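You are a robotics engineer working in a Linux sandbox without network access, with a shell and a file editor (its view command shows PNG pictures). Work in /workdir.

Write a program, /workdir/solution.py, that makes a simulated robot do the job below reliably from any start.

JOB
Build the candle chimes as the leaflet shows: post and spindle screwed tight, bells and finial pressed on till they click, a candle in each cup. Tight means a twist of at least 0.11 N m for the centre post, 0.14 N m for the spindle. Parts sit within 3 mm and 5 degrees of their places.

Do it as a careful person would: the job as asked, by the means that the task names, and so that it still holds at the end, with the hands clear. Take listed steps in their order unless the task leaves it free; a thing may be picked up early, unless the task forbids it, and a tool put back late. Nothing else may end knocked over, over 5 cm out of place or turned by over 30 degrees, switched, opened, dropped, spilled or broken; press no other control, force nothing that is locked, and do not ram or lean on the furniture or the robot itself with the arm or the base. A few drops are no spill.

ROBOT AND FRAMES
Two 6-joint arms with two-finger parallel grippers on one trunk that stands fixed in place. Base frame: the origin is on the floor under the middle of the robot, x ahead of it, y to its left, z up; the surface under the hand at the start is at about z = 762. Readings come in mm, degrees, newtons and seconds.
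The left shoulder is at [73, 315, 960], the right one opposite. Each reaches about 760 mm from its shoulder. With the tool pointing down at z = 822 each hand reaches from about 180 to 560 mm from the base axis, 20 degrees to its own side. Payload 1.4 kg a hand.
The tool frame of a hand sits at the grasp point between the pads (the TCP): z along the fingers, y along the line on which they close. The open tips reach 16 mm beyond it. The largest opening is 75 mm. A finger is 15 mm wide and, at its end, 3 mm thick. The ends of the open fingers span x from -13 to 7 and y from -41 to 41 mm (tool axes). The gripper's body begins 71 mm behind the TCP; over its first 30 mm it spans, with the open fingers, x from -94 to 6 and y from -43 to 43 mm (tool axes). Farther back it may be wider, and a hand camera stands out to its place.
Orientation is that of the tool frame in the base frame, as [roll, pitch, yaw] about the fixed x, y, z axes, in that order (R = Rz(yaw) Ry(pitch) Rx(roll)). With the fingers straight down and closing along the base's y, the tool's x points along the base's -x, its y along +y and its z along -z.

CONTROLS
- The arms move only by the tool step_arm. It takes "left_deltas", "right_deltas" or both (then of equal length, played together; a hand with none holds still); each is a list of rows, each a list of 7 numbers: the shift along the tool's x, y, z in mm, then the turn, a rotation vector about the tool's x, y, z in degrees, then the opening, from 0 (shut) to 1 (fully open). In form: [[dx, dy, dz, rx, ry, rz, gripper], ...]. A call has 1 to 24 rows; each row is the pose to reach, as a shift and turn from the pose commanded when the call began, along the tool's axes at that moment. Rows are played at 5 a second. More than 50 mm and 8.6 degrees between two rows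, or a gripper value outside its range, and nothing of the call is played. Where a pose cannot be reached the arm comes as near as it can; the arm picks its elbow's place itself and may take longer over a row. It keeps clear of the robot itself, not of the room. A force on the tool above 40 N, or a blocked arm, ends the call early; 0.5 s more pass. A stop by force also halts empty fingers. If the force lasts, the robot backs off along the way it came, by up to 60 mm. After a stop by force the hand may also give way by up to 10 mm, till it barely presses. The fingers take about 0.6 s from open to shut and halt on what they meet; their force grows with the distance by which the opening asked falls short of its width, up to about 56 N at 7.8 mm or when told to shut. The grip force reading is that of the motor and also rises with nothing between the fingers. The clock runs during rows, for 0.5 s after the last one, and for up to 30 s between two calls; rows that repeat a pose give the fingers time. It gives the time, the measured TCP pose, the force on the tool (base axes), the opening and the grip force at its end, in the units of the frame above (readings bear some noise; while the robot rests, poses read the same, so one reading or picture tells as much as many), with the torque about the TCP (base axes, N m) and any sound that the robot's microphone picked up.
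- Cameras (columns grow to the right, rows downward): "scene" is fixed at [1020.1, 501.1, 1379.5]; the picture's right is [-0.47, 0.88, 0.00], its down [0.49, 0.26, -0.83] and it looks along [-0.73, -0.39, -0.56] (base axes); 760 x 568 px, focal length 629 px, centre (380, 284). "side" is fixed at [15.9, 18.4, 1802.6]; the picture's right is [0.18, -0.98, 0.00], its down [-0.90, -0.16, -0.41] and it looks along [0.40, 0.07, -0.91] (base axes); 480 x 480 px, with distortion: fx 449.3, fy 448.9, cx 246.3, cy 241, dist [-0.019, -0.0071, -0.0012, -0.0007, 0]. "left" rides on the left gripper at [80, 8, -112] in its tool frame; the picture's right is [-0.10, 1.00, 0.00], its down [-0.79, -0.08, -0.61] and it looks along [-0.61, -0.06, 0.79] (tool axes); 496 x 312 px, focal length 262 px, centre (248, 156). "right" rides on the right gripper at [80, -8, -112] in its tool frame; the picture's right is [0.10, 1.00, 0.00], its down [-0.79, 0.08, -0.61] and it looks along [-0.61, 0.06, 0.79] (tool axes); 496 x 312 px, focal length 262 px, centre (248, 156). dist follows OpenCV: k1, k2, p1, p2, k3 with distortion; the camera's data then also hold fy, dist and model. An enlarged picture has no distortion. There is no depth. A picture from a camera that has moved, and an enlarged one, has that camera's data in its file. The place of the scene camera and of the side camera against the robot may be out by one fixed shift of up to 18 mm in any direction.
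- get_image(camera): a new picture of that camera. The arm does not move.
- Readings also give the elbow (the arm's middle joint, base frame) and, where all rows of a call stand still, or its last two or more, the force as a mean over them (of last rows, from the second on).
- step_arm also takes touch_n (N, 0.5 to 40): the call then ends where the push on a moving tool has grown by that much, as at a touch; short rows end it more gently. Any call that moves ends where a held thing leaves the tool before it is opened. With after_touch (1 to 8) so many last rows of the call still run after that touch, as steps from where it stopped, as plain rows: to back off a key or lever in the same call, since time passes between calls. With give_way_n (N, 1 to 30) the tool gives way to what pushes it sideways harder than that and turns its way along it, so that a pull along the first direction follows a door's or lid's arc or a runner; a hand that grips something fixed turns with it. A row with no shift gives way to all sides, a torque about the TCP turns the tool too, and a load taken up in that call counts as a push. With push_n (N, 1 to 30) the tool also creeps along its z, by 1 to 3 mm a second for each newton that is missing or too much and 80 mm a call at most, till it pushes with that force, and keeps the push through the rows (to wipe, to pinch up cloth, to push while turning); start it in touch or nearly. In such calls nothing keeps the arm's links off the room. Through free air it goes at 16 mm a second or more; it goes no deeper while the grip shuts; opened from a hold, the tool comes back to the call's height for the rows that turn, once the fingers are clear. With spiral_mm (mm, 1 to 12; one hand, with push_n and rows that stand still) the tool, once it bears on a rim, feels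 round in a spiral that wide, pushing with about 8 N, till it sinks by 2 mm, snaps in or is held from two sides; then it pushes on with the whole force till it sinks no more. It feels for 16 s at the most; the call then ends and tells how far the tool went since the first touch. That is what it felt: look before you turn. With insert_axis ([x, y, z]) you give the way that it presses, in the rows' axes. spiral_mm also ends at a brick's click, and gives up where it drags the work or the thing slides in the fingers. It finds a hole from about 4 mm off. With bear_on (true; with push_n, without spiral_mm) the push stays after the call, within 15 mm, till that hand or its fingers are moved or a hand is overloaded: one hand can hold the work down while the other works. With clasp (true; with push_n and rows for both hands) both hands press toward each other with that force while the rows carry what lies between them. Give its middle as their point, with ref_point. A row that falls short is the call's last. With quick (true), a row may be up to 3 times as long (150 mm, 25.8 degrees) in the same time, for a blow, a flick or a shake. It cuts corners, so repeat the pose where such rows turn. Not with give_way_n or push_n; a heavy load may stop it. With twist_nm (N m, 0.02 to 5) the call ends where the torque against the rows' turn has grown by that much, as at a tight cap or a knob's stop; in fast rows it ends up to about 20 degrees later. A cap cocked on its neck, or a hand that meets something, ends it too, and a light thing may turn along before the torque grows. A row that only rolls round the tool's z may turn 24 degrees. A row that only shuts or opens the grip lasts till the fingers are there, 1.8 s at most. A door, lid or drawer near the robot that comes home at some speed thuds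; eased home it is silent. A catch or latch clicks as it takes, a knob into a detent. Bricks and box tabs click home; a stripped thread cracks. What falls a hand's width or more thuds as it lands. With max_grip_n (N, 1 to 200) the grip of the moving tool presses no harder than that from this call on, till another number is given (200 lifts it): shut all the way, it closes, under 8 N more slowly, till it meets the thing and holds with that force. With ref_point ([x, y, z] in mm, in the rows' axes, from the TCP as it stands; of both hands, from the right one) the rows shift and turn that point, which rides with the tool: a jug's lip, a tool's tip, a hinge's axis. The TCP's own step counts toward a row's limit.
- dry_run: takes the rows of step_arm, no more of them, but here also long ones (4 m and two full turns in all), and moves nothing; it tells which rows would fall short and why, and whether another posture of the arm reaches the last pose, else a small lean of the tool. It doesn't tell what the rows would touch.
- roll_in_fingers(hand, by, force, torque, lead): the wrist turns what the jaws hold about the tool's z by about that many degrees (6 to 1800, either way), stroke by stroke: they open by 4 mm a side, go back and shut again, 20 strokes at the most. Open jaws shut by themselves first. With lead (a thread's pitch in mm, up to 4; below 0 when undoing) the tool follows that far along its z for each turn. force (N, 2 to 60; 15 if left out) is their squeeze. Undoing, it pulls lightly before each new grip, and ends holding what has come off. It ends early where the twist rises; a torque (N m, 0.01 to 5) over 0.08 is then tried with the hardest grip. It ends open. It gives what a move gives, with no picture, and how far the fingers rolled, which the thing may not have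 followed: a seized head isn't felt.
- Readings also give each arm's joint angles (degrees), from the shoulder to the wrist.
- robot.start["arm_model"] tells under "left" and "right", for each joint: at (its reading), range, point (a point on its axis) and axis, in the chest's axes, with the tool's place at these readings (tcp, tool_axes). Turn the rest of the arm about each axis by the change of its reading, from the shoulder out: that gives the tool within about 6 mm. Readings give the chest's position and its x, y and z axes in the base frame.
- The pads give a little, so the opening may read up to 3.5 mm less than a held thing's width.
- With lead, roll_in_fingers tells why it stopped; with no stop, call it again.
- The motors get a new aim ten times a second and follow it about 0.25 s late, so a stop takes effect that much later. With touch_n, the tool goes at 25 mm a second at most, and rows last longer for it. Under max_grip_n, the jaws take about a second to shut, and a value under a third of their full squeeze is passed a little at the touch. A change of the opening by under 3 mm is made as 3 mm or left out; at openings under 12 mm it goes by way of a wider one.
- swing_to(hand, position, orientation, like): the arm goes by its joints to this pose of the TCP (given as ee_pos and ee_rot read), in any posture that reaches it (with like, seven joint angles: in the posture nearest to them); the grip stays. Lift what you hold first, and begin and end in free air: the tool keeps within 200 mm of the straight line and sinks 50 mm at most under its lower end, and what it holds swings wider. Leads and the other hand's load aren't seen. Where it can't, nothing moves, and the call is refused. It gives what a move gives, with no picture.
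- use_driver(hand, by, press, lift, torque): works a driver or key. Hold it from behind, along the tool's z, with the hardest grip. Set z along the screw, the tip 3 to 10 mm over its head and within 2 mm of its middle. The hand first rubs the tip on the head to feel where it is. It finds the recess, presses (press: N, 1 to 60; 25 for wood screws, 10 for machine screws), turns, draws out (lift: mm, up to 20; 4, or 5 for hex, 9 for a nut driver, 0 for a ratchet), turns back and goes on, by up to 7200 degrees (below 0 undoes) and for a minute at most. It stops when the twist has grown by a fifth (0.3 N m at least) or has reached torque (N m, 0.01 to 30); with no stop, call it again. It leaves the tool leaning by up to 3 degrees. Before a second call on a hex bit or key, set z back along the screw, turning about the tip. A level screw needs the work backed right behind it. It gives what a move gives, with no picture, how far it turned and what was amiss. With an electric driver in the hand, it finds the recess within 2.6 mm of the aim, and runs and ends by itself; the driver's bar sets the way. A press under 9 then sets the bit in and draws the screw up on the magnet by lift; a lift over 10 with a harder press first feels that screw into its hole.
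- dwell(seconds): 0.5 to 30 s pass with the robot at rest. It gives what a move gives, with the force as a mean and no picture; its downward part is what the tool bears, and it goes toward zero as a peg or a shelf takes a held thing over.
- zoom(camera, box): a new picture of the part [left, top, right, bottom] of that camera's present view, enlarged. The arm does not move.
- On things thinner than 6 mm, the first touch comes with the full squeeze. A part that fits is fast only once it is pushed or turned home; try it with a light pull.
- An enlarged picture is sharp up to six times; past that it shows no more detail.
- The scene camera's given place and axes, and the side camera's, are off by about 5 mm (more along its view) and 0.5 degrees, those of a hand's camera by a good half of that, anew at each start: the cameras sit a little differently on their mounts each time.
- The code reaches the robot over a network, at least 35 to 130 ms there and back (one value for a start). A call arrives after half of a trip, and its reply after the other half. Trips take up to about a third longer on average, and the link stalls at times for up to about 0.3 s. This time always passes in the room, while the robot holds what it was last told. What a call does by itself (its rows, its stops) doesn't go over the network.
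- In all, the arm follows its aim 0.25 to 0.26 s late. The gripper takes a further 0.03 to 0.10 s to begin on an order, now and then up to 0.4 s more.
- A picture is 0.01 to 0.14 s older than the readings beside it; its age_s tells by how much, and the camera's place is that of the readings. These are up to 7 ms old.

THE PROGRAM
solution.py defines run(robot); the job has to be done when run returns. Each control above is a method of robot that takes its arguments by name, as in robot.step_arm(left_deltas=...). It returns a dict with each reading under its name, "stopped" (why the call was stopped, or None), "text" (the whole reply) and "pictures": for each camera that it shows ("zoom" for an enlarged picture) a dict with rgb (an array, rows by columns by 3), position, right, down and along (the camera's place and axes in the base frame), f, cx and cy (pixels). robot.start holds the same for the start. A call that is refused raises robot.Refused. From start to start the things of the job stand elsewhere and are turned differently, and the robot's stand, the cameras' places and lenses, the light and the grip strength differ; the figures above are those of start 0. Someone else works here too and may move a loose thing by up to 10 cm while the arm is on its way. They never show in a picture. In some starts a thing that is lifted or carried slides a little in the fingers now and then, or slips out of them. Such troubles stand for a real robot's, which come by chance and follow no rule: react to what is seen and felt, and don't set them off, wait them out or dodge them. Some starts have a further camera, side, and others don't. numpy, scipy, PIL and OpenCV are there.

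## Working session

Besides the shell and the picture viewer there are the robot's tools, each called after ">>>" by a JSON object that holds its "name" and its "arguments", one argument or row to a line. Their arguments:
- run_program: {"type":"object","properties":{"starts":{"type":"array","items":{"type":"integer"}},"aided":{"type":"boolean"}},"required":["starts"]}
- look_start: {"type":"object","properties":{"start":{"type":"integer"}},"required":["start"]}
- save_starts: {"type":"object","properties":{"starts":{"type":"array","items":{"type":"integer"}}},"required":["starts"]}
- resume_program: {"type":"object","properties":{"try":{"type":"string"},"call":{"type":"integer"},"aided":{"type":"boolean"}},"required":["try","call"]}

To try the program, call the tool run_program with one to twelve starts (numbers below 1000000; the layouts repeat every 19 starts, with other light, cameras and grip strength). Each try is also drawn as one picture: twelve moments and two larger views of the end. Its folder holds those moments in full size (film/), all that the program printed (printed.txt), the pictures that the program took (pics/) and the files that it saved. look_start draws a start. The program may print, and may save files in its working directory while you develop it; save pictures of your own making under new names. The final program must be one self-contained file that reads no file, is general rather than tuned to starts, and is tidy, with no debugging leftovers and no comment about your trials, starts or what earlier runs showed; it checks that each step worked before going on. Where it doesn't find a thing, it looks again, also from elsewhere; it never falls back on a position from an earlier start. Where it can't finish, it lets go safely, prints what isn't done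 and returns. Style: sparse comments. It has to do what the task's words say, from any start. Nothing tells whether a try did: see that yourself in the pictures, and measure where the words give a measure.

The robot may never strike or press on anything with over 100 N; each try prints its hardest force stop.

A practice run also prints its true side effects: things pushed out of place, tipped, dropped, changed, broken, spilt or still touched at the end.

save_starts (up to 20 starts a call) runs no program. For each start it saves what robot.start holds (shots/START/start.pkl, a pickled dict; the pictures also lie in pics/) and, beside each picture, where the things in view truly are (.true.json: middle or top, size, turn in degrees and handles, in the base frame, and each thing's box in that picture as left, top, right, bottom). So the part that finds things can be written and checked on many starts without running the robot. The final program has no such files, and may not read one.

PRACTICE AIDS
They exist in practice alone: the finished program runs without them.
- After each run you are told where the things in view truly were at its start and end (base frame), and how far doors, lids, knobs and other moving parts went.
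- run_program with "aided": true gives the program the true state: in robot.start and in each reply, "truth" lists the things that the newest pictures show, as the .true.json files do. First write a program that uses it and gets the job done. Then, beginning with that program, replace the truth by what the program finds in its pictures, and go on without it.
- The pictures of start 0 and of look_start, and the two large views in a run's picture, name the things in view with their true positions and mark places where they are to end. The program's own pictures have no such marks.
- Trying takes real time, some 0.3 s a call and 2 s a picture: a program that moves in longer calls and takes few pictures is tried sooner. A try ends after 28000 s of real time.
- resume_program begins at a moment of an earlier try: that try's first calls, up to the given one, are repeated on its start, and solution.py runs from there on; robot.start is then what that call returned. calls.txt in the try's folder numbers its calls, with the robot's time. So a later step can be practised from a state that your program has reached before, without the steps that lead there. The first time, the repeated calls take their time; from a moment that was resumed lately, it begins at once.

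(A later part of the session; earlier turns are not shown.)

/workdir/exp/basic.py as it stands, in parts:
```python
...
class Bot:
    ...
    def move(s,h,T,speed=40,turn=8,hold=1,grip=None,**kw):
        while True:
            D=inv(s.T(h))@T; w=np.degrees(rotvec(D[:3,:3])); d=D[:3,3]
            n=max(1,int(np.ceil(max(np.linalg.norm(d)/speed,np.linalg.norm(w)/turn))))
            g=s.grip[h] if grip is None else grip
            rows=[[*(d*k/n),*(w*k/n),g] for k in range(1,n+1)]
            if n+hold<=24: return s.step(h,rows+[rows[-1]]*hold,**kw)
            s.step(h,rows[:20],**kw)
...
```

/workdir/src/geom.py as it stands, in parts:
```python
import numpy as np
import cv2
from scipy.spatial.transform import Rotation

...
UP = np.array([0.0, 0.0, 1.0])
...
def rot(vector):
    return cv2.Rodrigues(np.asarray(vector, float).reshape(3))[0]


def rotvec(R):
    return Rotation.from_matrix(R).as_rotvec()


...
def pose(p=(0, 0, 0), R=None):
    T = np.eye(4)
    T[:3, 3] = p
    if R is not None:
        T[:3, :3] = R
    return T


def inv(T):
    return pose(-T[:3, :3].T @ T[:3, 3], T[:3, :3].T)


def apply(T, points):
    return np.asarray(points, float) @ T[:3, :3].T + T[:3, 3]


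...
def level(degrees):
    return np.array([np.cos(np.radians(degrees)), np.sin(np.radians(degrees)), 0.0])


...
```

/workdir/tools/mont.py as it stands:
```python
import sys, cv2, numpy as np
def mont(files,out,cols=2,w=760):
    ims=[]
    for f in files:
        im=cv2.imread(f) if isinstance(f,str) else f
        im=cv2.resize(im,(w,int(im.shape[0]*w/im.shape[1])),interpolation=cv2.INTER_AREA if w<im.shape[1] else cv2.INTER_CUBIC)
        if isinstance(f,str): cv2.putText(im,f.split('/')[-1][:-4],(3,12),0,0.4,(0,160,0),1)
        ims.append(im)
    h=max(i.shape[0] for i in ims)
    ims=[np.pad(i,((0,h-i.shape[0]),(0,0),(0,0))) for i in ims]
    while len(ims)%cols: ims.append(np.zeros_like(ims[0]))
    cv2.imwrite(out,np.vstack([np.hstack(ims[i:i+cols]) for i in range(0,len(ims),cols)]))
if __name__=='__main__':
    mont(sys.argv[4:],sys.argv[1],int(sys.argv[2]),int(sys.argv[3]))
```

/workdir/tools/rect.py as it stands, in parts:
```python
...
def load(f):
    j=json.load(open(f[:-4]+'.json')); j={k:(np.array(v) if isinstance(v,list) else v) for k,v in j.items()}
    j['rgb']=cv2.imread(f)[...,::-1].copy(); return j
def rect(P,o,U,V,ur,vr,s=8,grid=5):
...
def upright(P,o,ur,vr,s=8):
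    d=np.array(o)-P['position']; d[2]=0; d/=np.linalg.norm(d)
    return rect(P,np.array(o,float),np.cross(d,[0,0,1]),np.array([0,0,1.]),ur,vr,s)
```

```bash
cd /workdir; ls runs/004_start0; cat runs/004_start0/log.txt
```

```text
calls.txt
film
film.png
log.pkl
log.txt
pics
printed.txt
solution.py
left 0 0 [ 2.  -4.1  2.6] [-1.  -0.1  0.4] [0.3 0.2 0.3] None
left 0 0 [ 2.3 -0.4 -1.8] [0.  0.4 0.3] [ 0.2 -0.4  0.2] None
left 45 0 [-3.8  1.6  3.3] [ 0.3 -0.4 -1.1] [ 0.   0.2 -0.2] None
left 90 0 [ 0.5  0.3 -1.4] [ 0.1 -0.1  0.4] [-0.1 -0.1  0.4] None
left -45 0 [-0.9  1.6 -2.7] [0.5 0.5 0.4] [ 0.1  0.4 -0.1] None
left -90 0 [-0.4 -2.   0.5] [ 0.1 -0.1 -0. ] [ 0.2  0.1 -0.1] None
left 0 0 [-0.   1.1 -0.2] [-0.4 -0.  -0.4] [-0.1 -0.   0.2] None
left 0 20 [ 2.1 -1.2  0.4] [-0.1 -0.2  0.3] [ 0.   0.4 -0.2] None
left 0 35 [-0.4  1.8  1. ] [-0.2  0.3  0.1] [ 0.4 -0.3  0.3] None
left 30 20 [-1.9 -0.9 -0.9] [ 0.1 -0.4 -0.1] [ 0.3  0.1 -0.1] None
left -30 20 [ 1.5 -0.   1.3] [ 0.2 -0.2  0.2] [ 0.2 -0.2  0.3] None
skip left 0 -12
left 0 0 [-0.6 -0.8  0.3] [-0.6  0.2 -0.1] [ 0.1 -0.  -0.5] None
left 0 0 [ 0.3  0.8 -2.8] [ 0.3  0.6 -0. ] [0.2 0.2 0.1] None
small 0 0.5 [-0.  -0.2 -0.1] [0.8, -0.8, 0.2]
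small 0 0.5 [0.9 0.3 0. ] [1.6, -0.4, -0.1]
small 0 0.5 [ 0.9 -0.2 -0.5] [2.4, -0.3, -0.1]
small 0 1 [ 1.3  0.3 -0.4] [1.2, -0.2, 0.4]
small 0 1 [ 0.8 -0.3  0. ] [0.8, -0.5, -0.1]
small 0 -0.5 [-0.1  0.1  0.2] [-0.3, -0.7, 0.9]
small 0 -0.5 [0. 0. 0.] [0.4, 0.8, 0.3]
small 0 -0.5 [ 0.  -0.  -0.1] [0.2, 0.1, -0.3]
small 0 -1 [-0.6  0.  -0.4] [-0.9, 1.2, -0.6]
small 0 -1 [-2.3 -0.3 -1.6] [-1.5, 0.8, -1.0]
small 0 -2 [-2.7 -0.1 -1. ] [-0.4, 0.4, -0.8]
small 0 2 [ 0.9 -0.1  1. ] [1.2, -0.7, 0.6]
small 1 0.5 [-0.   0.1  0.1] [0.5, -0.1, 0.3]
small 1 0.5 [0. 0. 0.] [0.5, -0.8, 1.1]
small 1 0.5 [ 0.1 -0.1  0.1] [0.4, -0.3, 1.3]
small 1 1 [0.8 0.5 1. ] [6.3, -4.1, 0.9]
small 1 1 [0.5 1.3 0.4] [0.4, -0.5, -0.1]
small 1 -0.5 [0. 0. 0.] [1.1, -0.5, 0.2]
small 1 -0.5 [ 0.  -0.5  0.1] [0.8, -1.9, 0.8]
small 1 -0.5 [0.1 0.  0. ] [0.6, -0.6, 0.3]
small 1 -1 [ 0.1 -0.9  0.1] [1.3, -0.2, 0.7]
small 1 -1 [ 0.1 -0.6 -0. ] [2.4, 0.2, -0.3]
small 1 -2 [-0.1 -1.8 -0. ] [0.6, -0.7, 0.8]
small 1 2 [-0.1  1.3  0.2] [0.4, 0.4, -0.4]
small 2 0.5 [0. 0. 0.] [-0.5, 0.2, -0.2]
small 2 0.5 [-0.2 -0.2  0.2] [0.5, -1.0, 0.4]
small 2 0.5 [1.1 0.3 1.8] [-1.2, -0.1, -0.1]
small 2 1 [-0.2 -0.3 -0. ] [-0.3, -0.1, -0.4]
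small 2 1 [ 0.2 -0.   1.1] [1.2, -0.8, 0.7]
small 2 -0.5 [0. 0. 0.] [1.1, -0.7, 0.3]
small 2 -0.5 [0.1 0.2 0. ] [0.0, 0.5, 0.0]
small 2 -0.5 [-1.1  0.1 -0.8] [-0.5, 0.7, 0.3]
small 2 -1 [ 0.   0.  -0.1] [0.6, -0.9, 0.3]
small 2 -1 [-0.2 -0.2 -1.2] [-1.4, 0.7, -1.5]
small 2 -2 [ 0.2  0.1 -1.1] [-0.6, 0.2, -0.2]
small 2 2 [-0.2  0.1 -0. ] [0.7, 0.4, -0.7]
0.6 44.9 0.0
0.3 23.1 0.0
0.0 0.0 43.1
skip right 0 0
skip right 0 0
skip right 45 0
skip right 90 0
skip right -45 0
skip right -90 0
skip right 0 0
right 0 20 [-1.1 -1.2  4.7] [ 0.8  0.5 -0.6] [ 0.   0.  -0.2] None
right 0 35 [ 2.4  1.5 -2. ] [-0.   0.1  0.1] [-0.1 -0.3 -0.2] None
right 30 20 [-2.3 -1.  -0.3] [-0.2 -0.6  0.1] [ 0.  -0.1  0.3] None
right -30 20 [0.3 0.9 2.5] [0.3 0.1 0.4] [0.1 0.1 0. ] None
skip right 0 -12
skip right 0 0
skip right 0 0
small 0 0.5 [-0.   0.1  0. ] [-1.1, -1.3, 0.3]
small 0 0.5 [ 0.4  0.4 -0. ] [0.4, 1.1, 2.4]
small 0 0.5 [-0.2 -0.3 -0.1] [1.6, -0.8, 0.4]
small 0 1 [ 1.4 -0.2  0.5] [0.6, 0.4, 0.2]
small 0 1 [ 0.4 -0.4  0.3] [-0.6, 1.1, 0.3]
small 0 -0.5 [ 0.1  0.  -0. ] [0.3, 0.4, 0.2]
small 0 -0.5 [0. 0. 0.] [0.4, 0.4, 0.7]
small 0 -0.5 [-0.1 -0.2  0.1] [0.0, -0.7, 0.1]
small 0 -1 [-1.5  0.9 -0.2] [-1.3, -1.6, -0.7]
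small 0 -1 [-0.7  0.4 -0.1] [-1.9, -1.2, -0.8]
small 0 -2 [-2.   0.2  0.1] [-1.1, -1.5, -0.6]
small 0 2 [ 0.9  0.6 -0.1] [-0.2, 0.2, 0.8]
small 1 0.5 [0. 0. 0.] [0.1, 0.2, 0.7]
small 1 0.5 [ 0.1 -0.1  0.1] [0.2, -0.1, 0.0]
small 1 0.5 [ 0.5 -0.  -0.2] [-1.3, -1.1, -0.3]
small 1 1 [-0.2  0.7 -0. ] [-0.2, -0.6, 0.5]
small 1 1 [ 0.3  0.5 -0.3] [-0.5, -0.9, 0.6]
small 1 -0.5 [ 0.1  0.1 -0. ] [-0.2, -2.2, -0.6]
small 1 -0.5 [-0.5 -0.  -0. ] [-0.9, -2.8, -0.1]
small 1 -0.5 [-0.   0.1  0. ] [0.5, -2.2, -0.2]
small 1 -1 [-0.5 -0.8  0.4] [-0.1, -0.2, 1.0]
small 1 -1 [-0.1 -0.7  0.1] [-0.6, 0.3, -0.3]
small 1 -2 [ 1.5 -2.6  1.9] [0.2, 1.4, 0.5]
small 1 2 [ 0.7  0.7 -0.2] [0.4, 0.0, -0.2]
small 2 0.5 [0.1 0.2 0.1] [-0.7, -0.1, -0.3]
small 2 0.5 [0. 0. 0.] [0.0, -0.7, -0.1]
small 2 0.5 [ 0.1  0.1 -0. ] [0.1, -1.2, -0.4]
small 2 1 [-0.3  0.4  0.4] [0.3, 0.0, 0.5]
small 2 1 [-0.6  0.4  0. ] [-0.1, 0.9, 1.0]
small 2 -0.5 [ 0.1 -0.1  0.1] [0.9, -0.8, 0.2]
small 2 -0.5 [-0.1 -0.1 -0.1] [0.3, 0.5, 0.5]
small 2 -0.5 [0. 0. 0.] [0.3, 1.4, 0.5]
small 2 -1 [ 0.1  0.  -0.1] [0.2, 0.7, -0.9]
small 2 -1 [ 0.1  0.  -0. ] [0.7, 0.9, 0.0]
small 2 -2 [ 1.3 -0.8 -0.5] [0.0, 0.3, -0.1]
small 2 2 [0.5 0.7 0.7] [-1.5, -3.1, 0.3]
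0.6 44.9 0.0
0.3 23.1 0.2
0.0 0.0 42.8
```

```bash
cd /workdir; ls runs/004_start4/pics/*.png | tr '\n' ' ' | sed 's/runs.004_start4.pics.//g'; f=$(ls runs/004_start4/pics/*_left.png); python3 tools/mont.py /tmp/m.png 4 496 $(echo $f | tr ' ' '\n' | tail -16)
```

```text
000_left.png 000_right.png 000_scene.png 000_side.png 001_scene.png 006_left.png 008_left.png 010_left.png 013_left.png 015_left.png 018_left.png 020_left.png 022_left.png 025_left.png 027_left.png 029_left.png 032_left.png 034_left.png 036_zoom.png 038_zoom.png 040_zoom.png 043_zoom.png 045_zoom.png 047_zoom.png 049_zoom.png 051_zoom.png 054_zoom.png 056_zoom.png 058_zoom.png 060_zoom.png 062_zoom.png 065_zoom.png 067_zoom.png 069_zoom.png 071_zoom.png 073_zoom.png 076_zoom.png 078_zoom.png 080_zoom.png 082_zoom.png 084_zoom.png 087_zoom.png 103_left.png 105_left.png 107_left.png 111_right.png 113_right.png 116_right.png 118_right.png 121_right.png 123_right.png 126_right.png 128_right.png 130_right.png 132_right.png 135_right.png 137_right.png 180_right.png 183_right.png 185_right.png 
```

View /tmp/m.png

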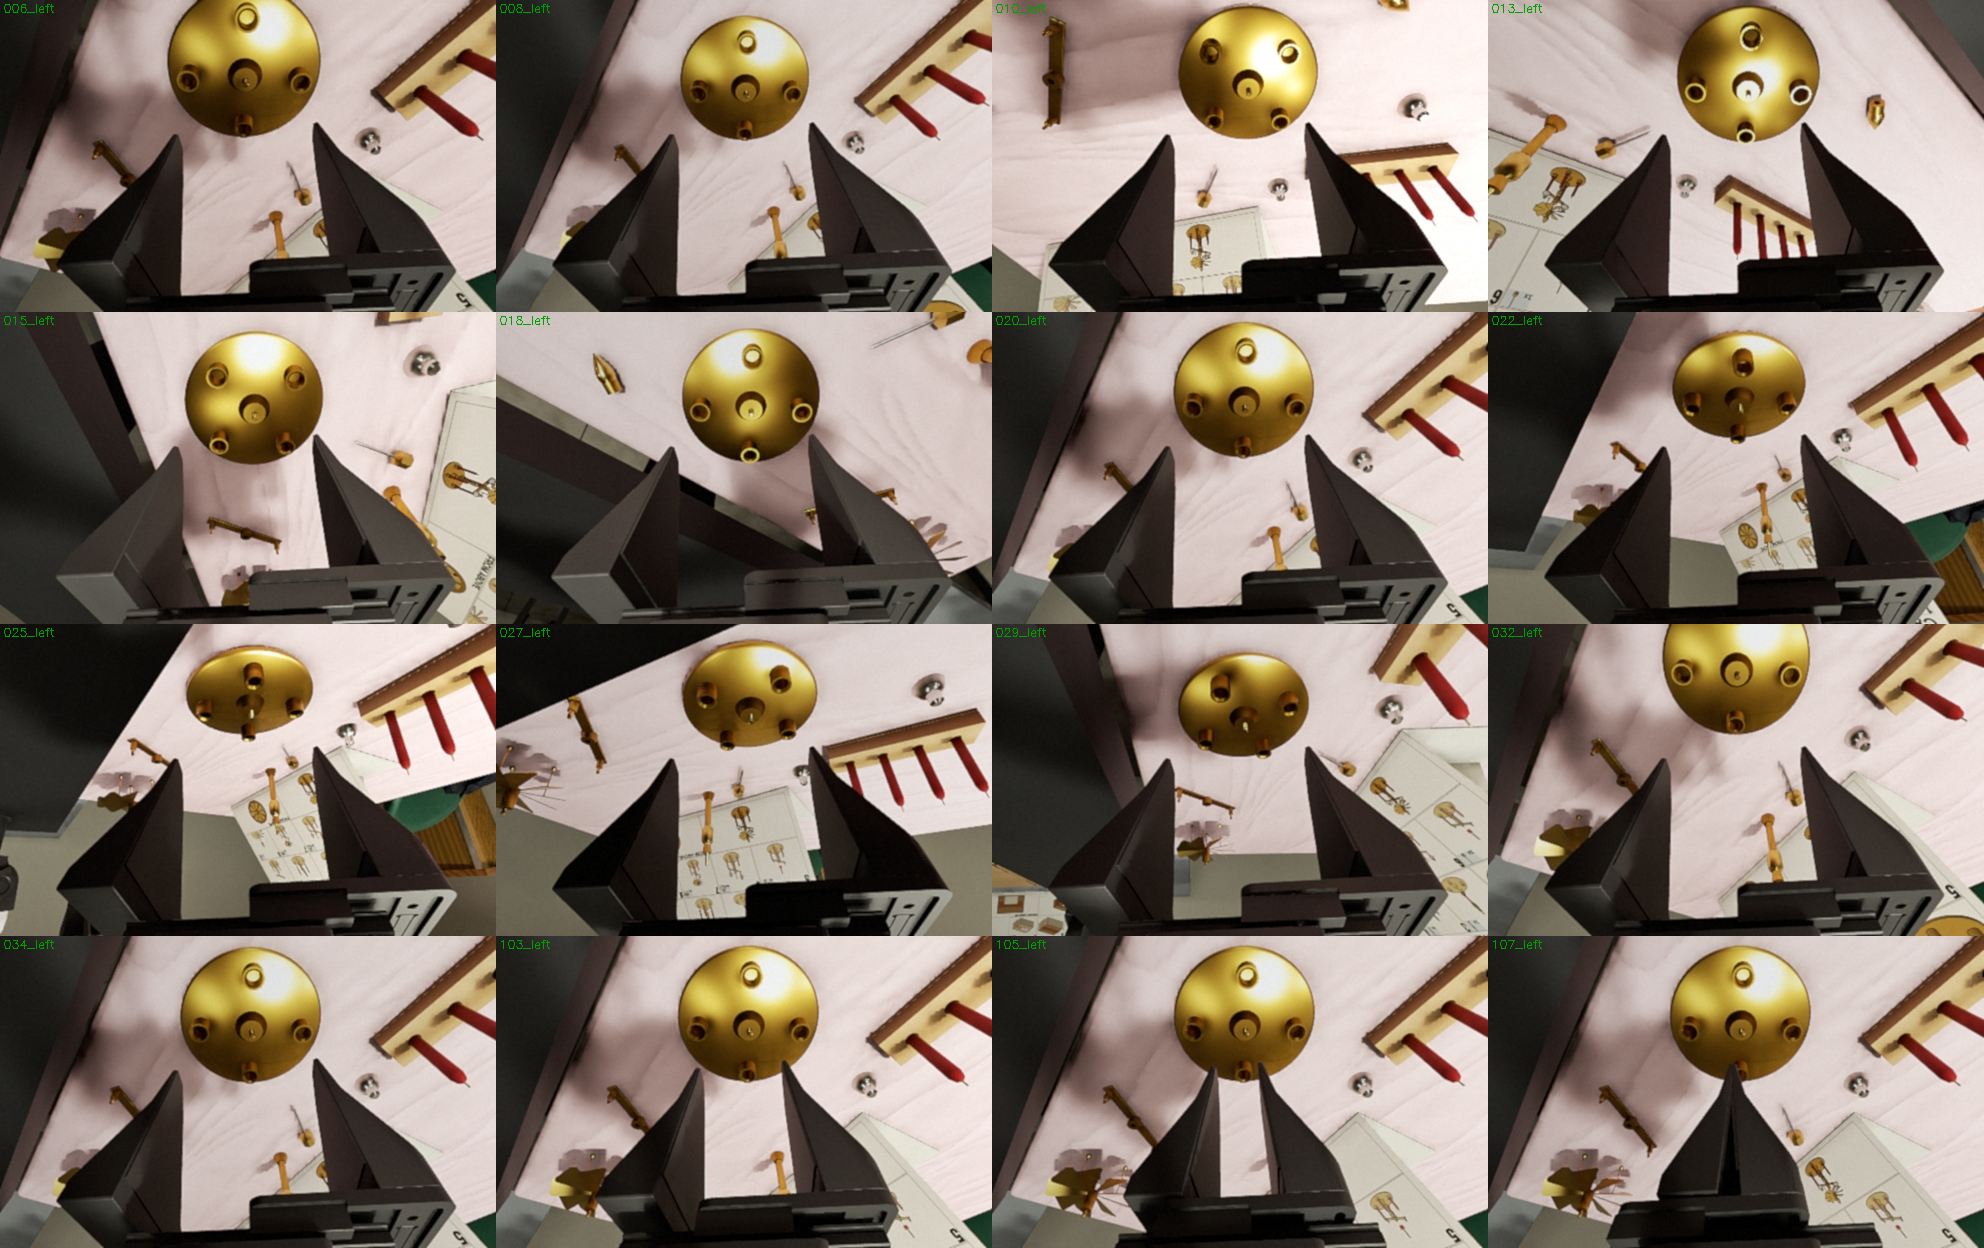

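```bash
cd /workdir; cat > src/shape.py <<'E'
BRASS, WAX, STEEL, DARK, WOOD, PAPER = range(6)


class Shape:
    """A rigid union of turned and flat-sided solids, with the edges that they show."""

    def __init__(self):
        self.cones = np.zeros((0, 7))
        self.rings = np.zeros((0, 11))
        self.lines = np.zeros((0, 14))
        self.hulls = []
        self.corners = np.zeros((0, 3))

    def turned(self, profile, stuff, at=(0.0, 0.0), drawn=True):
        """The profile (r, z) runs from the bottom outward and up; where it runs down it is a bore."""
        p = np.array(profile, float)
        d = np.diff(p, axis=0)
        normal = np.c_[d[:, 1], -d[:, 0]] / np.linalg.norm(d, axis=1)[:, None]
        for a, b in zip(p[:-1], p[1:]):
            if b[1] > a[1]:
                self.cones = np.vstack([self.cones, [*at, a[1], b[1], a[0], b[0], stuff + (0 if drawn else 0.25)]])
        for i in range(1, len(p) - 1 if drawn else 0):
            sharp = normal[i - 1] @ normal[i] < 0.86
            sunk = 7.0 if d[i - 1, 1] < 0 else 0.0
            self.rings = np.vstack([self.rings, [*at, p[i, 1], p[i, 0], *normal[i - 1], *normal[i], sharp, sunk, stuff]])
        ring = np.array([level(a) for a in range(0, 360, 30)])
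        self.corners = np.vstack([self.corners] + [ring * r + [*at, z] for r, z in p])
        return self

    def convex(self, points, stuff, drawn=True):
        hull = ConvexHull(points)
        eq, pts = hull.equations, hull.points
        self.hulls.append((np.unique(np.round(eq, 4), axis=0), stuff))
        self.corners = np.vstack([self.corners, pts[hull.vertices]])
        for i, others in enumerate(hull.neighbors if drawn else []):
            for j in others:
                bend = eq[i, :3] @ eq[j, :3]
                if j > i and bend < 0.9995:
                    a, b = np.intersect1d(hull.simplices[i], hull.simplices[j])
                    self.lines = np.vstack([self.lines, [*pts[a], *pts[b], *eq[i, :3], *eq[j, :3], bend < 0.6, stuff]])
        return self

    def box(self, low, high, stuff, drawn=True):
        return self.convex(list(itertools.product(*zip(low, high))), stuff, drawn)

    def edges(self, eye, step):
        """Rows of point, direction, outward normal (zero on a crease), depth to skip and stuff."""
        out = [np.zeros((0, 11))]
        if len(self.rings):
            count = np.clip(np.round(self.rings[:, 3] * 2 * np.pi / step), 6, 240).astype(int)
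            g, t = spread(self.rings, count)
            radial = np.c_[np.cos(2 * np.pi * t), np.sin(2 * np.pi * t), 0 * t]
            p = g[:, :3] + radial * g[:, 3:4]
            n1, n2 = (radial * g[:, k:k + 1] + UP * g[:, k + 1:k + 2] for k in (4, 6))
            out.append(seen_edges(eye, p, np.cross(UP, radial), n1, n2, g[:, 8], g[:, 9], g[:, 10]))
        if len(self.lines):
            length = np.linalg.norm(self.lines[:, 3:6] - self.lines[:, :3], axis=1)
            g, t = spread(self.lines, np.clip(np.round(length / step), 0, 60).astype(int))
            d = g[:, 3:6] - g[:, :3]
            out.append(seen_edges(eye, g[:, :3] + d * t[:, None], d, g[:, 6:9], g[:, 9:12], g[:, 12], 0 * t, g[:, 13]))
        c = self.cones[self.cones[:, 6] % 1 == 0]
        if len(c):
            slope = (c[:, 5] - c[:, 4]) / (c[:, 3] - c[:, 2])
            away = eye[:2] - c[:, :2]
            cos = (c[:, 4] + slope * (eye[2] - c[:, 2])) / np.maximum(np.hypot(*away.T), 1e-6)
            count = np.round(np.hypot(c[:, 3] - c[:, 2], c[:, 5] - c[:, 4]) / step).clip(1, 60).astype(int)
            for side in (1, -1):
                angle = np.arctan2(away[:, 1], away[:, 0]) + side * np.arccos(cos.clip(-1, 1))
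                g, t = spread(np.c_[c, slope, angle], count * (np.abs(cos) < 1))
                radial = np.c_[np.cos(g[:, 8]), np.sin(g[:, 8]), 0 * t]
                d = radial * (g[:, 5:6] - g[:, 4:5]) + UP * (g[:, 3:4] - g[:, 2:3])
                p = g[:, :3] + radial * g[:, 4:5] + d * t[:, None]
                out.append(np.c_[p, d, radial - UP * g[:, 7:8], 0 * t, g[:, 6]])
        return np.vstack(out)

    def hits(self, a, b, shrink=0.15):
        """Which kinds of stuff (as bits) each segment from a to b passes through."""
        bits = np.zeros(len(a), int)
        d = b - a
        middle = (self.corners.min(0) + self.corners.max(0)) / 2
        reach = np.linalg.norm(self.corners - middle, axis=1).max() + abs(shrink)
        t = (((middle - a) * d).sum(1) / (d * d).sum(1)).clip(0, 1)
        near = np.flatnonzero(np.linalg.norm(a + d * t[:, None] - middle, axis=1) < reach)
        if not len(near):
            return bits
        a, d = a[near], d[near]
        if len(self.cones):
            c = self.cones.T[:, None, :]
            x, y, z, dx, dy = a[:, :1] - c[0], a[:, 1:2] - c[1], a[:, 2:], d[:, :1], d[:, 1:2]
            dz = np.where(np.abs(d[:, 2:]) < 1e-6, 1e-6, d[:, 2:])
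            t0, t1 = (c[2] + 0.02 - z) / dz, (c[3] - 0.02 - z) / dz
            t0, t1 = np.maximum(np.minimum(t0, t1), 0), np.minimum(np.maximum(t0, t1), 1)
            slope = (c[5] - c[4]) / (c[3] - c[2])
            r, dr = c[4] - shrink + slope * (z - c[2]), slope * dz
            qa, qb, qc = dx * dx + dy * dy - dr * dr, x * dx + y * dy - r * dr, x * x + y * y - r * r
            inside = np.zeros(t0.shape, bool)
            for t in (t0, t1, np.clip(-qb / np.where(np.abs(qa) < 1e-9, 1e-9, qa), t0, t1)):
                inside |= (qa * t + 2 * qb) * t + qc < 0
            bits[near] |= np.bitwise_or.reduce((inside & (t1 > t0)) << c[6].astype(int), axis=1)
        for planes, stuff in self.hulls:
            gap, rate = a @ planes[:, :3].T + planes[:, 3] + shrink, d @ planes[:, :3].T
            t = -gap / np.where(np.abs(rate) < 1e-9, 1e-9, rate)
            enter = np.where(rate <= -1e-9, t, 0).max(1).clip(0, None)
            leave = np.where(rate > -1e-9, t, 1).min(1).clip(None, 1)
            bits[near] |= (leave > enter) << stuff
        return bits


def spread(rows, count):
    index = np.repeat(np.arange(len(rows)), count)
    return rows[index], (np.arange(len(index)) - (np.cumsum(count) - count)[index] + 0.5) / count[index]


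def seen_edges(eye, p, d, n1, n2, sharp, sunk, stuff):
    f1, f2 = ((n * (eye - p)).sum(1) > 0 for n in (n1, n2))
    rim = f1 != f2
    return np.c_[p, d, (n1 + n2) * rim[:, None], sunk, stuff][rim | (f1 & f2 & (sharp > 0))]
E
cat > src/fit.py <<'E'
class Node:
    """A pose relative to its parent, with a Gaussian doubt (shift in mm, turn in rad, in the parent's axes)."""

    def __init__(self, T, cov=None, parent=None, shape=None, name=""):
        self.T, self.cov, self.parent, self.shape, self.name = T.copy(), cov, parent, shape, name

    def world(self):
        return self.T if self.parent is None else self.parent.world() @ self.T

    def chain(self):
        return [self] + ([] if self.parent is None else self.parent.chain())

    def nudge(self, x):
        self.T = pose(self.T[:3, 3] + x[:3], rot(x[3:]) @ self.T[:3, :3])


def doubt(shift, turn):
    return np.diag(np.r_[np.ones(3) * shift, np.radians(np.ones(3) * turn)] ** 2 + 1e-10)


def pose_gap(T, T0):
    return np.r_[T[:3, 3] - T0[:3, 3], rotvec(T[:3, :3] @ T0[:3, :3].T)]


def tints(rgb):
    """How much each pixel looks like brass, like wax, and dark."""
    r, g, b = np.moveaxis(rgb.astype(np.float32), -1, 0)
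    top = np.maximum(np.maximum(r, g), b)
    return np.stack([(np.minimum(r, g) - b) / (top + 25), (r - 1.25 * g + 0.25 * b) / (top + 25) * 0.6,
                     -np.log(top + 20) * 0.35], -1)


class View:
    """A picture, tied to the node of its camera (axes: right, down, along)."""

    def __init__(self, picture, camera):
        self.camera, self.rgb = camera, np.asarray(picture["rgb"])
        self.f, self.centre = float(picture["f"]), np.array([picture["cx"], picture["cy"]]) - 0.5
        self.size = np.array(self.rgb.shape[1::-1])
        soft = cv2.GaussianBlur(self.rgb.astype(np.float32), (0, 0), 0.7)
        self.colour = np.sqrt(soft + 8) * 8
        self.tint = tints(soft)

    def pixels(self, points):
        p = apply(inv(self.camera.world()), points)
        return p[..., :2] / np.maximum(p[..., 2:], 1.0) * self.f + self.centre, p[..., 2]

    def ray(self, uv):
        d = (np.asarray(uv, float) - self.centre) / self.f
        return np.concatenate([d, np.ones_like(d[..., :1])], -1) @ self.camera.world()[:3, :3].T

    def eye(self):
        return self.camera.world()[:3, 3]

    def at_height(self, uv, z):
        d = self.ray(uv)
        return self.eye() + d * (z - self.eye()[2]) / np.minimum(d[..., 2:], -1e-6)

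    def inside(self, uv, margin=0):
        return np.all((uv >= margin) & (uv <= self.size - 1 - margin), axis=-1)


def blocked(bodies, a, b, shrink=0.15):
    bits = np.zeros(len(a), int)
    for body in bodies:
        T = inv(body.world())
        bits |= body.shape.hits(apply(T, a), apply(T, b), shrink)
    return bits


class Trace:
    """The visible edge points of one body in one view, and the picture's edges across them."""

    def __init__(self, view, body, bodies, spacing=5.0, most=420):
        self.view, self.body = view, body
        T, eye = body.world(), view.eye()
        self.scale = view.f / max(np.linalg.norm(apply(T, body.shape.corners.mean(0)) - eye), 40.0)
        rows = body.shape.edges(apply(inv(T), eye), max(spacing / self.scale, 0.8))
        uv, depth = view.pixels(apply(T, rows[:, :3]))
        rows = rows[view.inside(uv, 3) & (depth > 30)]
        rows = rows[np.linspace(0, len(rows) - 1, min(len(rows), 3 * most)).astype(int)]
        p = apply(T, rows[:, :3])
        back = (eye - p) / np.linalg.norm(eye - p, axis=1)[:, None]
        across = np.cross(back, rows[:, 3:6] @ T[:3, :3].T)
        steep = np.linalg.norm(across, axis=1)
        across /= np.maximum(steep, 1e-9)[:, None]
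        outward = ((rows[:, 6:9] @ T[:3, :3].T) * across).sum(1)
        across *= np.where(outward < 0, -1, 1)[:, None]
        keep = steep > 0.15 * np.linalg.norm(rows[:, 3:6], axis=1)
        keep &= blocked(bodies, p + back * (0.8 + rows[:, 9:10]), eye + 0 * p) == 0
        keep = np.flatnonzero(keep)
        keep = keep[np.linspace(0, len(keep) - 1, min(len(keep), most)).astype(int)]
        rows, p, back, across = rows[keep], p[keep], back[keep], across[keep]
        self.local, self.stuff = rows[:, :3], rows[:, 10].astype(int)
        beside = p + across * max(0.7, 3.0 / self.scale)
        behind = blocked(bodies, beside - back * 400, beside + back * 25)
        self.outer = np.any(rows[:, 6:9] != 0, axis=1) & ((behind >> self.stuff) & 1 == 0)
        self.uv = view.pixels(p)[0]
        along = view.pixels(p + np.cross(across, back) * 0.2)[0] - self.uv
        normal = along[:, ::-1] * [1, -1] / np.maximum(np.linalg.norm(along, axis=1), 1e-9)[:, None]
        flip = (normal * (view.pixels(p + across * 0.2)[0] - self.uv)).sum(1) < 0
        self.normal = np.where(flip[:, None], -normal, normal)

    def scan(self, reach):
        """The strength of an edge of the expected kind at each offset along each normal."""
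        steps = np.arange(-reach - 5, reach + 6, dtype=np.float32)
        side = self.normal[:, ::-1] * [1, -1]
        colour = tint = 0
        for s in (-1.3, 0.0, 1.3):
            at = ((self.uv + s * side)[:, None] + steps[None, :, None] * self.normal[:, None]).astype(np.float32)
            colour = colour + cv2.remap(self.view.colour, at, None, cv2.INTER_LINEAR, None, cv2.BORDER_REPLICATE) / 3
            tint = tint + cv2.remap(self.view.tint, at, None, cv2.INTER_LINEAR, None, cv2.BORDER_REPLICATE) / 3
        jump = np.linalg.norm(colour[:, 6:-4] - colour[:, 4:-6], axis=2)
        channel = np.select([self.stuff == WAX, self.stuff == DARK], [1, 2], 0)
        tint = np.take_along_axis(tint, channel[:, None, None], 2)[..., 0]
        drop = (tint[:, 1:-9] + tint[:, 3:-7] - tint[:, 7:-3] - tint[:, 9:-1]) / 2
        tinted = self.outer & (self.stuff != STEEL) & (self.stuff != PAPER)
        kind = np.where(tinted[:, None], 0.15 + 0.85 * np.clip(drop / 0.13, -0.15, 1), 0.6)
        return jump, kind * jump / (jump + 7.0)

    def match(self, reach, count=4):
        jump, strength = self.scan(reach)
        left, mid, right = jump[:, :-2], jump[:, 1:-1], jump[:, 2:]
        peak = np.where((mid >= left) & (mid > right) & (mid > 2.2), strength[:, 1:-1], 0)
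        steps = np.arange(1 - reach, reach)
        order = np.argsort(-peak * (1 - 0.5 * np.abs(steps) / reach), axis=1)[:, :count]
        fine = 0.5 * (left - right) / np.minimum(left - 2 * mid + right, -1e-6)
        self.found = steps[order] + np.take_along_axis(fine, order, 1).clip(-0.5, 0.5)
        self.strength = np.take_along_axis(peak, order, 1)

    def offsets(self):
        uv = self.view.pixels(apply(self.body.world(), self.local))[0]
        return self.found - ((uv - self.uv) * self.normal).sum(1)[:, None]

    def pull(self, sigma):
        gap = self.offsets()
        w = self.strength * np.exp(-0.5 * (gap / sigma) ** 2)
        sharp = w * self.strength
        return (sharp * gap).sum(1) / (sharp.sum(1) + 1e-9), w.sum(1) / (w.sum(1) + 0.12) * self.strength.max(1)

    def rates(self):
        """World points, and how their offsets change as they move."""
        p = apply(self.body.world(), self.local)
        C = self.view.camera.world()
        c = apply(inv(C), p)
        g = np.c_[self.normal, -(self.normal * c[:, :2]).sum(1) / c[:, 2]] * (self.view.f / c[:, 2:])
        return p, g @ C[:3, :3].T

    def agreement(self):
        """For each point, how well the picture bears it out (0 to 1)."""
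        tolerance = max(1.1, 0.35 * self.scale)
        best = np.where(self.outer & (self.stuff != STEEL) & (self.stuff != PAPER), 0.55, 0.25)
        return (np.exp(-0.5 * (self.offsets() / tolerance) ** 2) * np.minimum(self.strength / best[:, None], 1)).max(1)


def normal_equations(traces, free, sigma_mm):
    H, g = np.zeros((6 * len(free),) * 2), np.zeros(6 * len(free))
    for t in traces:
        sigma = max(1.0, sigma_mm * t.scale)
        gap, w = t.pull(sigma)
        p, rate = t.rates()
        J = np.zeros((len(p), len(g)))
        for end, sign in ((t.body, 1), (t.view.camera, -1)):
            for node in end.chain():
                if node in free:
                    k = 6 * free.index(node)
                    R = np.eye(3) if node.parent is None else node.parent.world()[:3, :3]
                    J[:, k:k + 6] += sign * np.c_[rate @ R, np.cross(p - node.world()[:3, 3], rate) @ R]
        # neighbouring points err together, so a body counts as a limited number of them
        w = w * min(1.0, 60 / len(w)) / (0.5 * sigma + 0.4) ** 2
        H += J.T @ (J * w[:, None])
        g += J.T @ (w * gap)
    return H, g


def fit(views, targets, free, bodies, reach=4.0, priors=None):
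    """Move the free nodes till the targets' edges lie on those of the pictures; reach is in mm."""
    priors = priors or [n.T.copy() for n in free]
    info = [np.linalg.inv(n.cov) for n in free]
    ladder = [s for s in (7.0, 4.0, 2.4, 1.4, 0.8) if s < reach * 0.75] + [0.45, 0.25]
    for sigma in ladder:
        traces = [Trace(v, b, bodies) for v in views for b in targets]
        traces = [t for t in traces if len(t.uv) >= 6]
        for t in traces:
            t.match(int(np.clip(2.8 * sigma * t.scale, 5, 70)))
        for shrink in (1.0, 1.0, 0.8, 0.8):
            H, g = normal_equations(traces, free, sigma * shrink)
            for k, node in enumerate(free):
                H[6 * k:6 * k + 6, 6 * k:6 * k + 6] += info[k]
                g[6 * k:6 * k + 6] -= info[k] @ pose_gap(node.T, priors[k])
            x = np.linalg.solve(H, g)
            for k, node in enumerate(free):
                node.nudge(x[6 * k:6 * k + 6])
    return traces, np.linalg.inv(H)


def support(traces, body):
    """The share of a body's edge points that the pictures bear out, and their number."""
    mine = [t for t in traces if t.body is body]
    if not mine:
        return 0.0, 0
    w = np.concatenate([np.where(t.outer, 1.0, 0.35) for t in mine])
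    return float(np.concatenate([t.agreement() for t in mine]) @ w / w.sum()), len(w)


def slide_search(view, targets, bodies, reach):
    """The shift in pixels that lays the targets' edges best on those of the picture."""
    traces = [t for t in (Trace(view, b, bodies, most=200) for b in targets) if len(t.uv) >= 6]
    if not traces:
        return np.zeros(2), 0.0
    reach = int(reach)
    stride = max(1, reach // 22)
    grid = np.arange(-(reach // stride), reach // stride + 1) * stride
    shifts = np.stack(np.meshgrid(grid, grid), -1).reshape(-1, 2).astype(np.float32)
    total, count = np.zeros(len(shifts)), 0
    for t in traces:
        span = int(reach * 1.42) + 1
        strength = maximum_filter1d(t.scan(span)[1], 2 * stride + 1, axis=1)
        index = np.round(shifts @ t.normal.T).astype(int) + span
        total += strength[np.arange(len(t.uv))[None], index].sum(1)
        count += len(t.uv)
    total = total / count - 0.03 * (shifts ** 2).sum(1) / reach ** 2
    return shifts[total.argmax()], float(total.max())
E
sed -i 's/^import numpy as np/import itertools\n\nimport numpy as np/; s/^from scipy.spatial.transform import Rotation/from scipy.ndimage import maximum_filter1d\nfrom scipy.spatial import ConvexHull\nfrom scipy.spatial.transform import Rotation/' src/geom.py
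python3 - <<'E'
import sys; sys.path.insert(0,'/workdir/tools')
from rect import *
d='/workdir/runs/003_start4/pics/'
a=upright(load(d+'010_zoom.png'),[303,36,762],(-95,95),(-50,70),8)
cv2.imwrite('/tmp/m.png',a)
E
```

```text
(no output)
```

View /tmp/m.png

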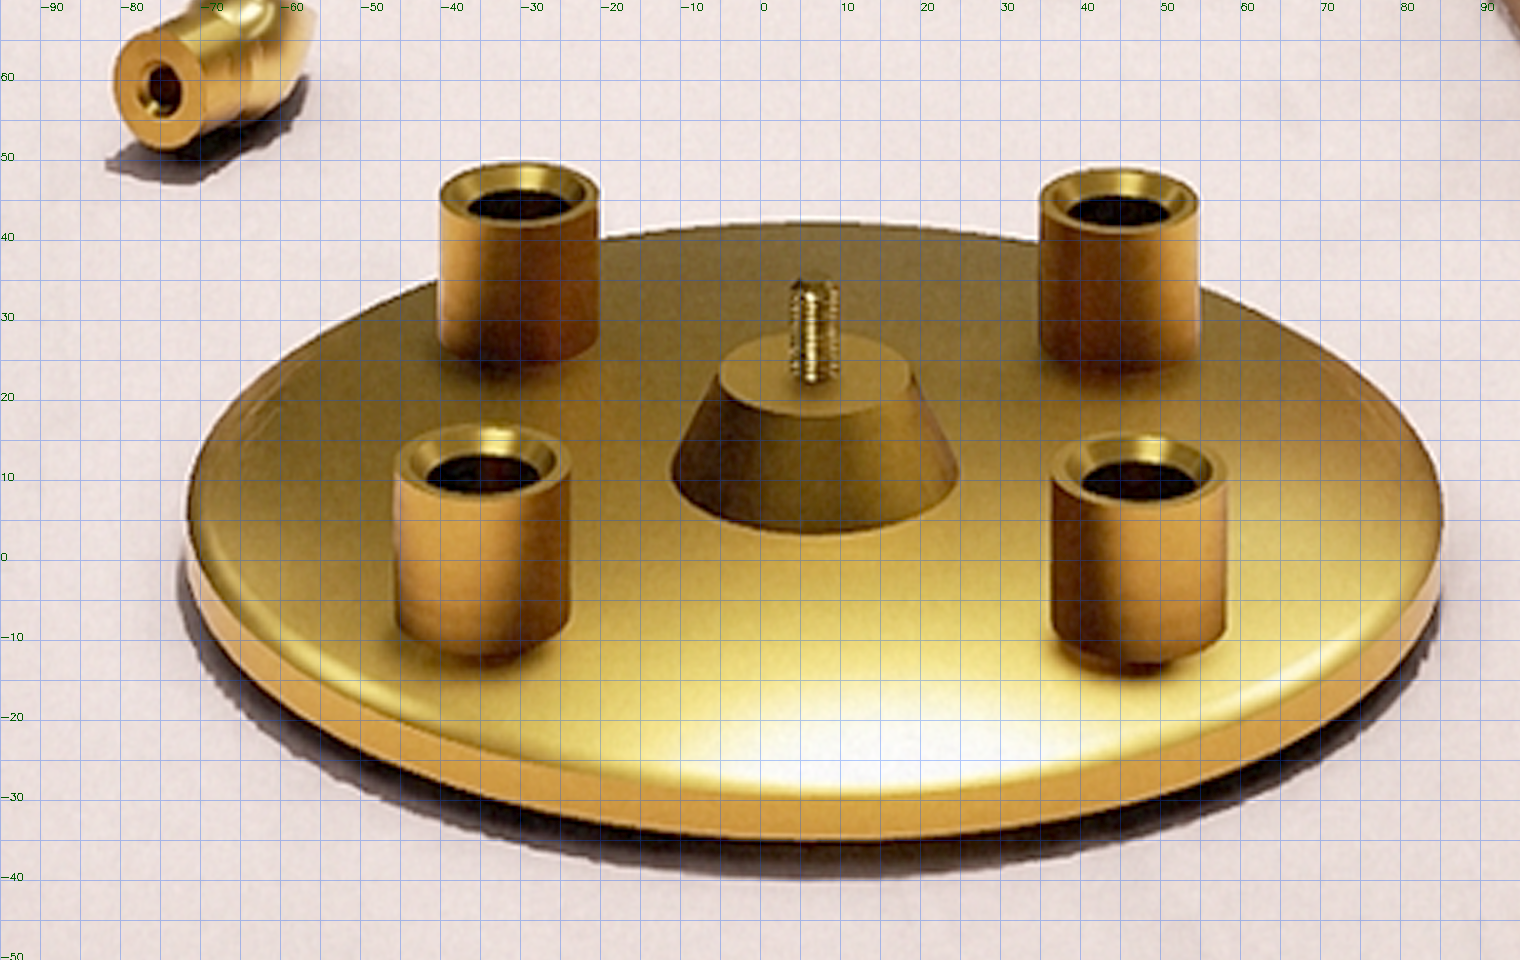

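```bash
cd /workdir; python3 - <<'E'
import sys; sys.path.insert(0,'/workdir/tools')
from rect import *
d='/workdir/runs/003_start10/pics/'
def cen(P,o,ur,vr,s):
    return upright(P,o,ur,vr,s)
a=cen(load(d+'016_zoom.png'),[212,130,762],(-15,35),(-5,50),10)
P=load('/workdir/runs/003_start17/pics/008_zoom.png')
def facing(P,o,ur,vr,s):
    d=np.array(o,float)-P['position']; d/=np.linalg.norm(d); U=np.cross(d,[0,0,1]); U/=np.linalg.norm(U)
    return rect(P,np.array(o,float),U,np.cross(U,d),ur,vr,s)
b=facing(load(d+'017_zoom.png'),[574,193,771],(-20,40),(-20,35),10)
c=facing(load('/workdir/runs/003_start4/pics/014_zoom.png'),[458,-40,773],(-40,55),(-25,30),10)
e=upright(load('/workdir/runs/002_start0/pics/010_zoom.png'),[277,417,762],(-25,25),(-20,50),10)[:550]
f=facing(load('/workdir/runs/002_start0/pics/010_zoom.png'),[379,467,771],(-25,25),(-30,25),10)
g=upright(load(d+'018_zoom.png'),[428,155,762],(-20,40),(65,120),10)
r1=np.hstack([a,b,c]); r2=np.hstack([e,f,g]); r2=np.pad(r2,((0,0),(0,r1.shape[1]-r2.shape[1]),(0,0)))
cv2.imwrite('/tmp/m.png',np.vstack([r1,r2]))
E
```

```text
(no output)
```

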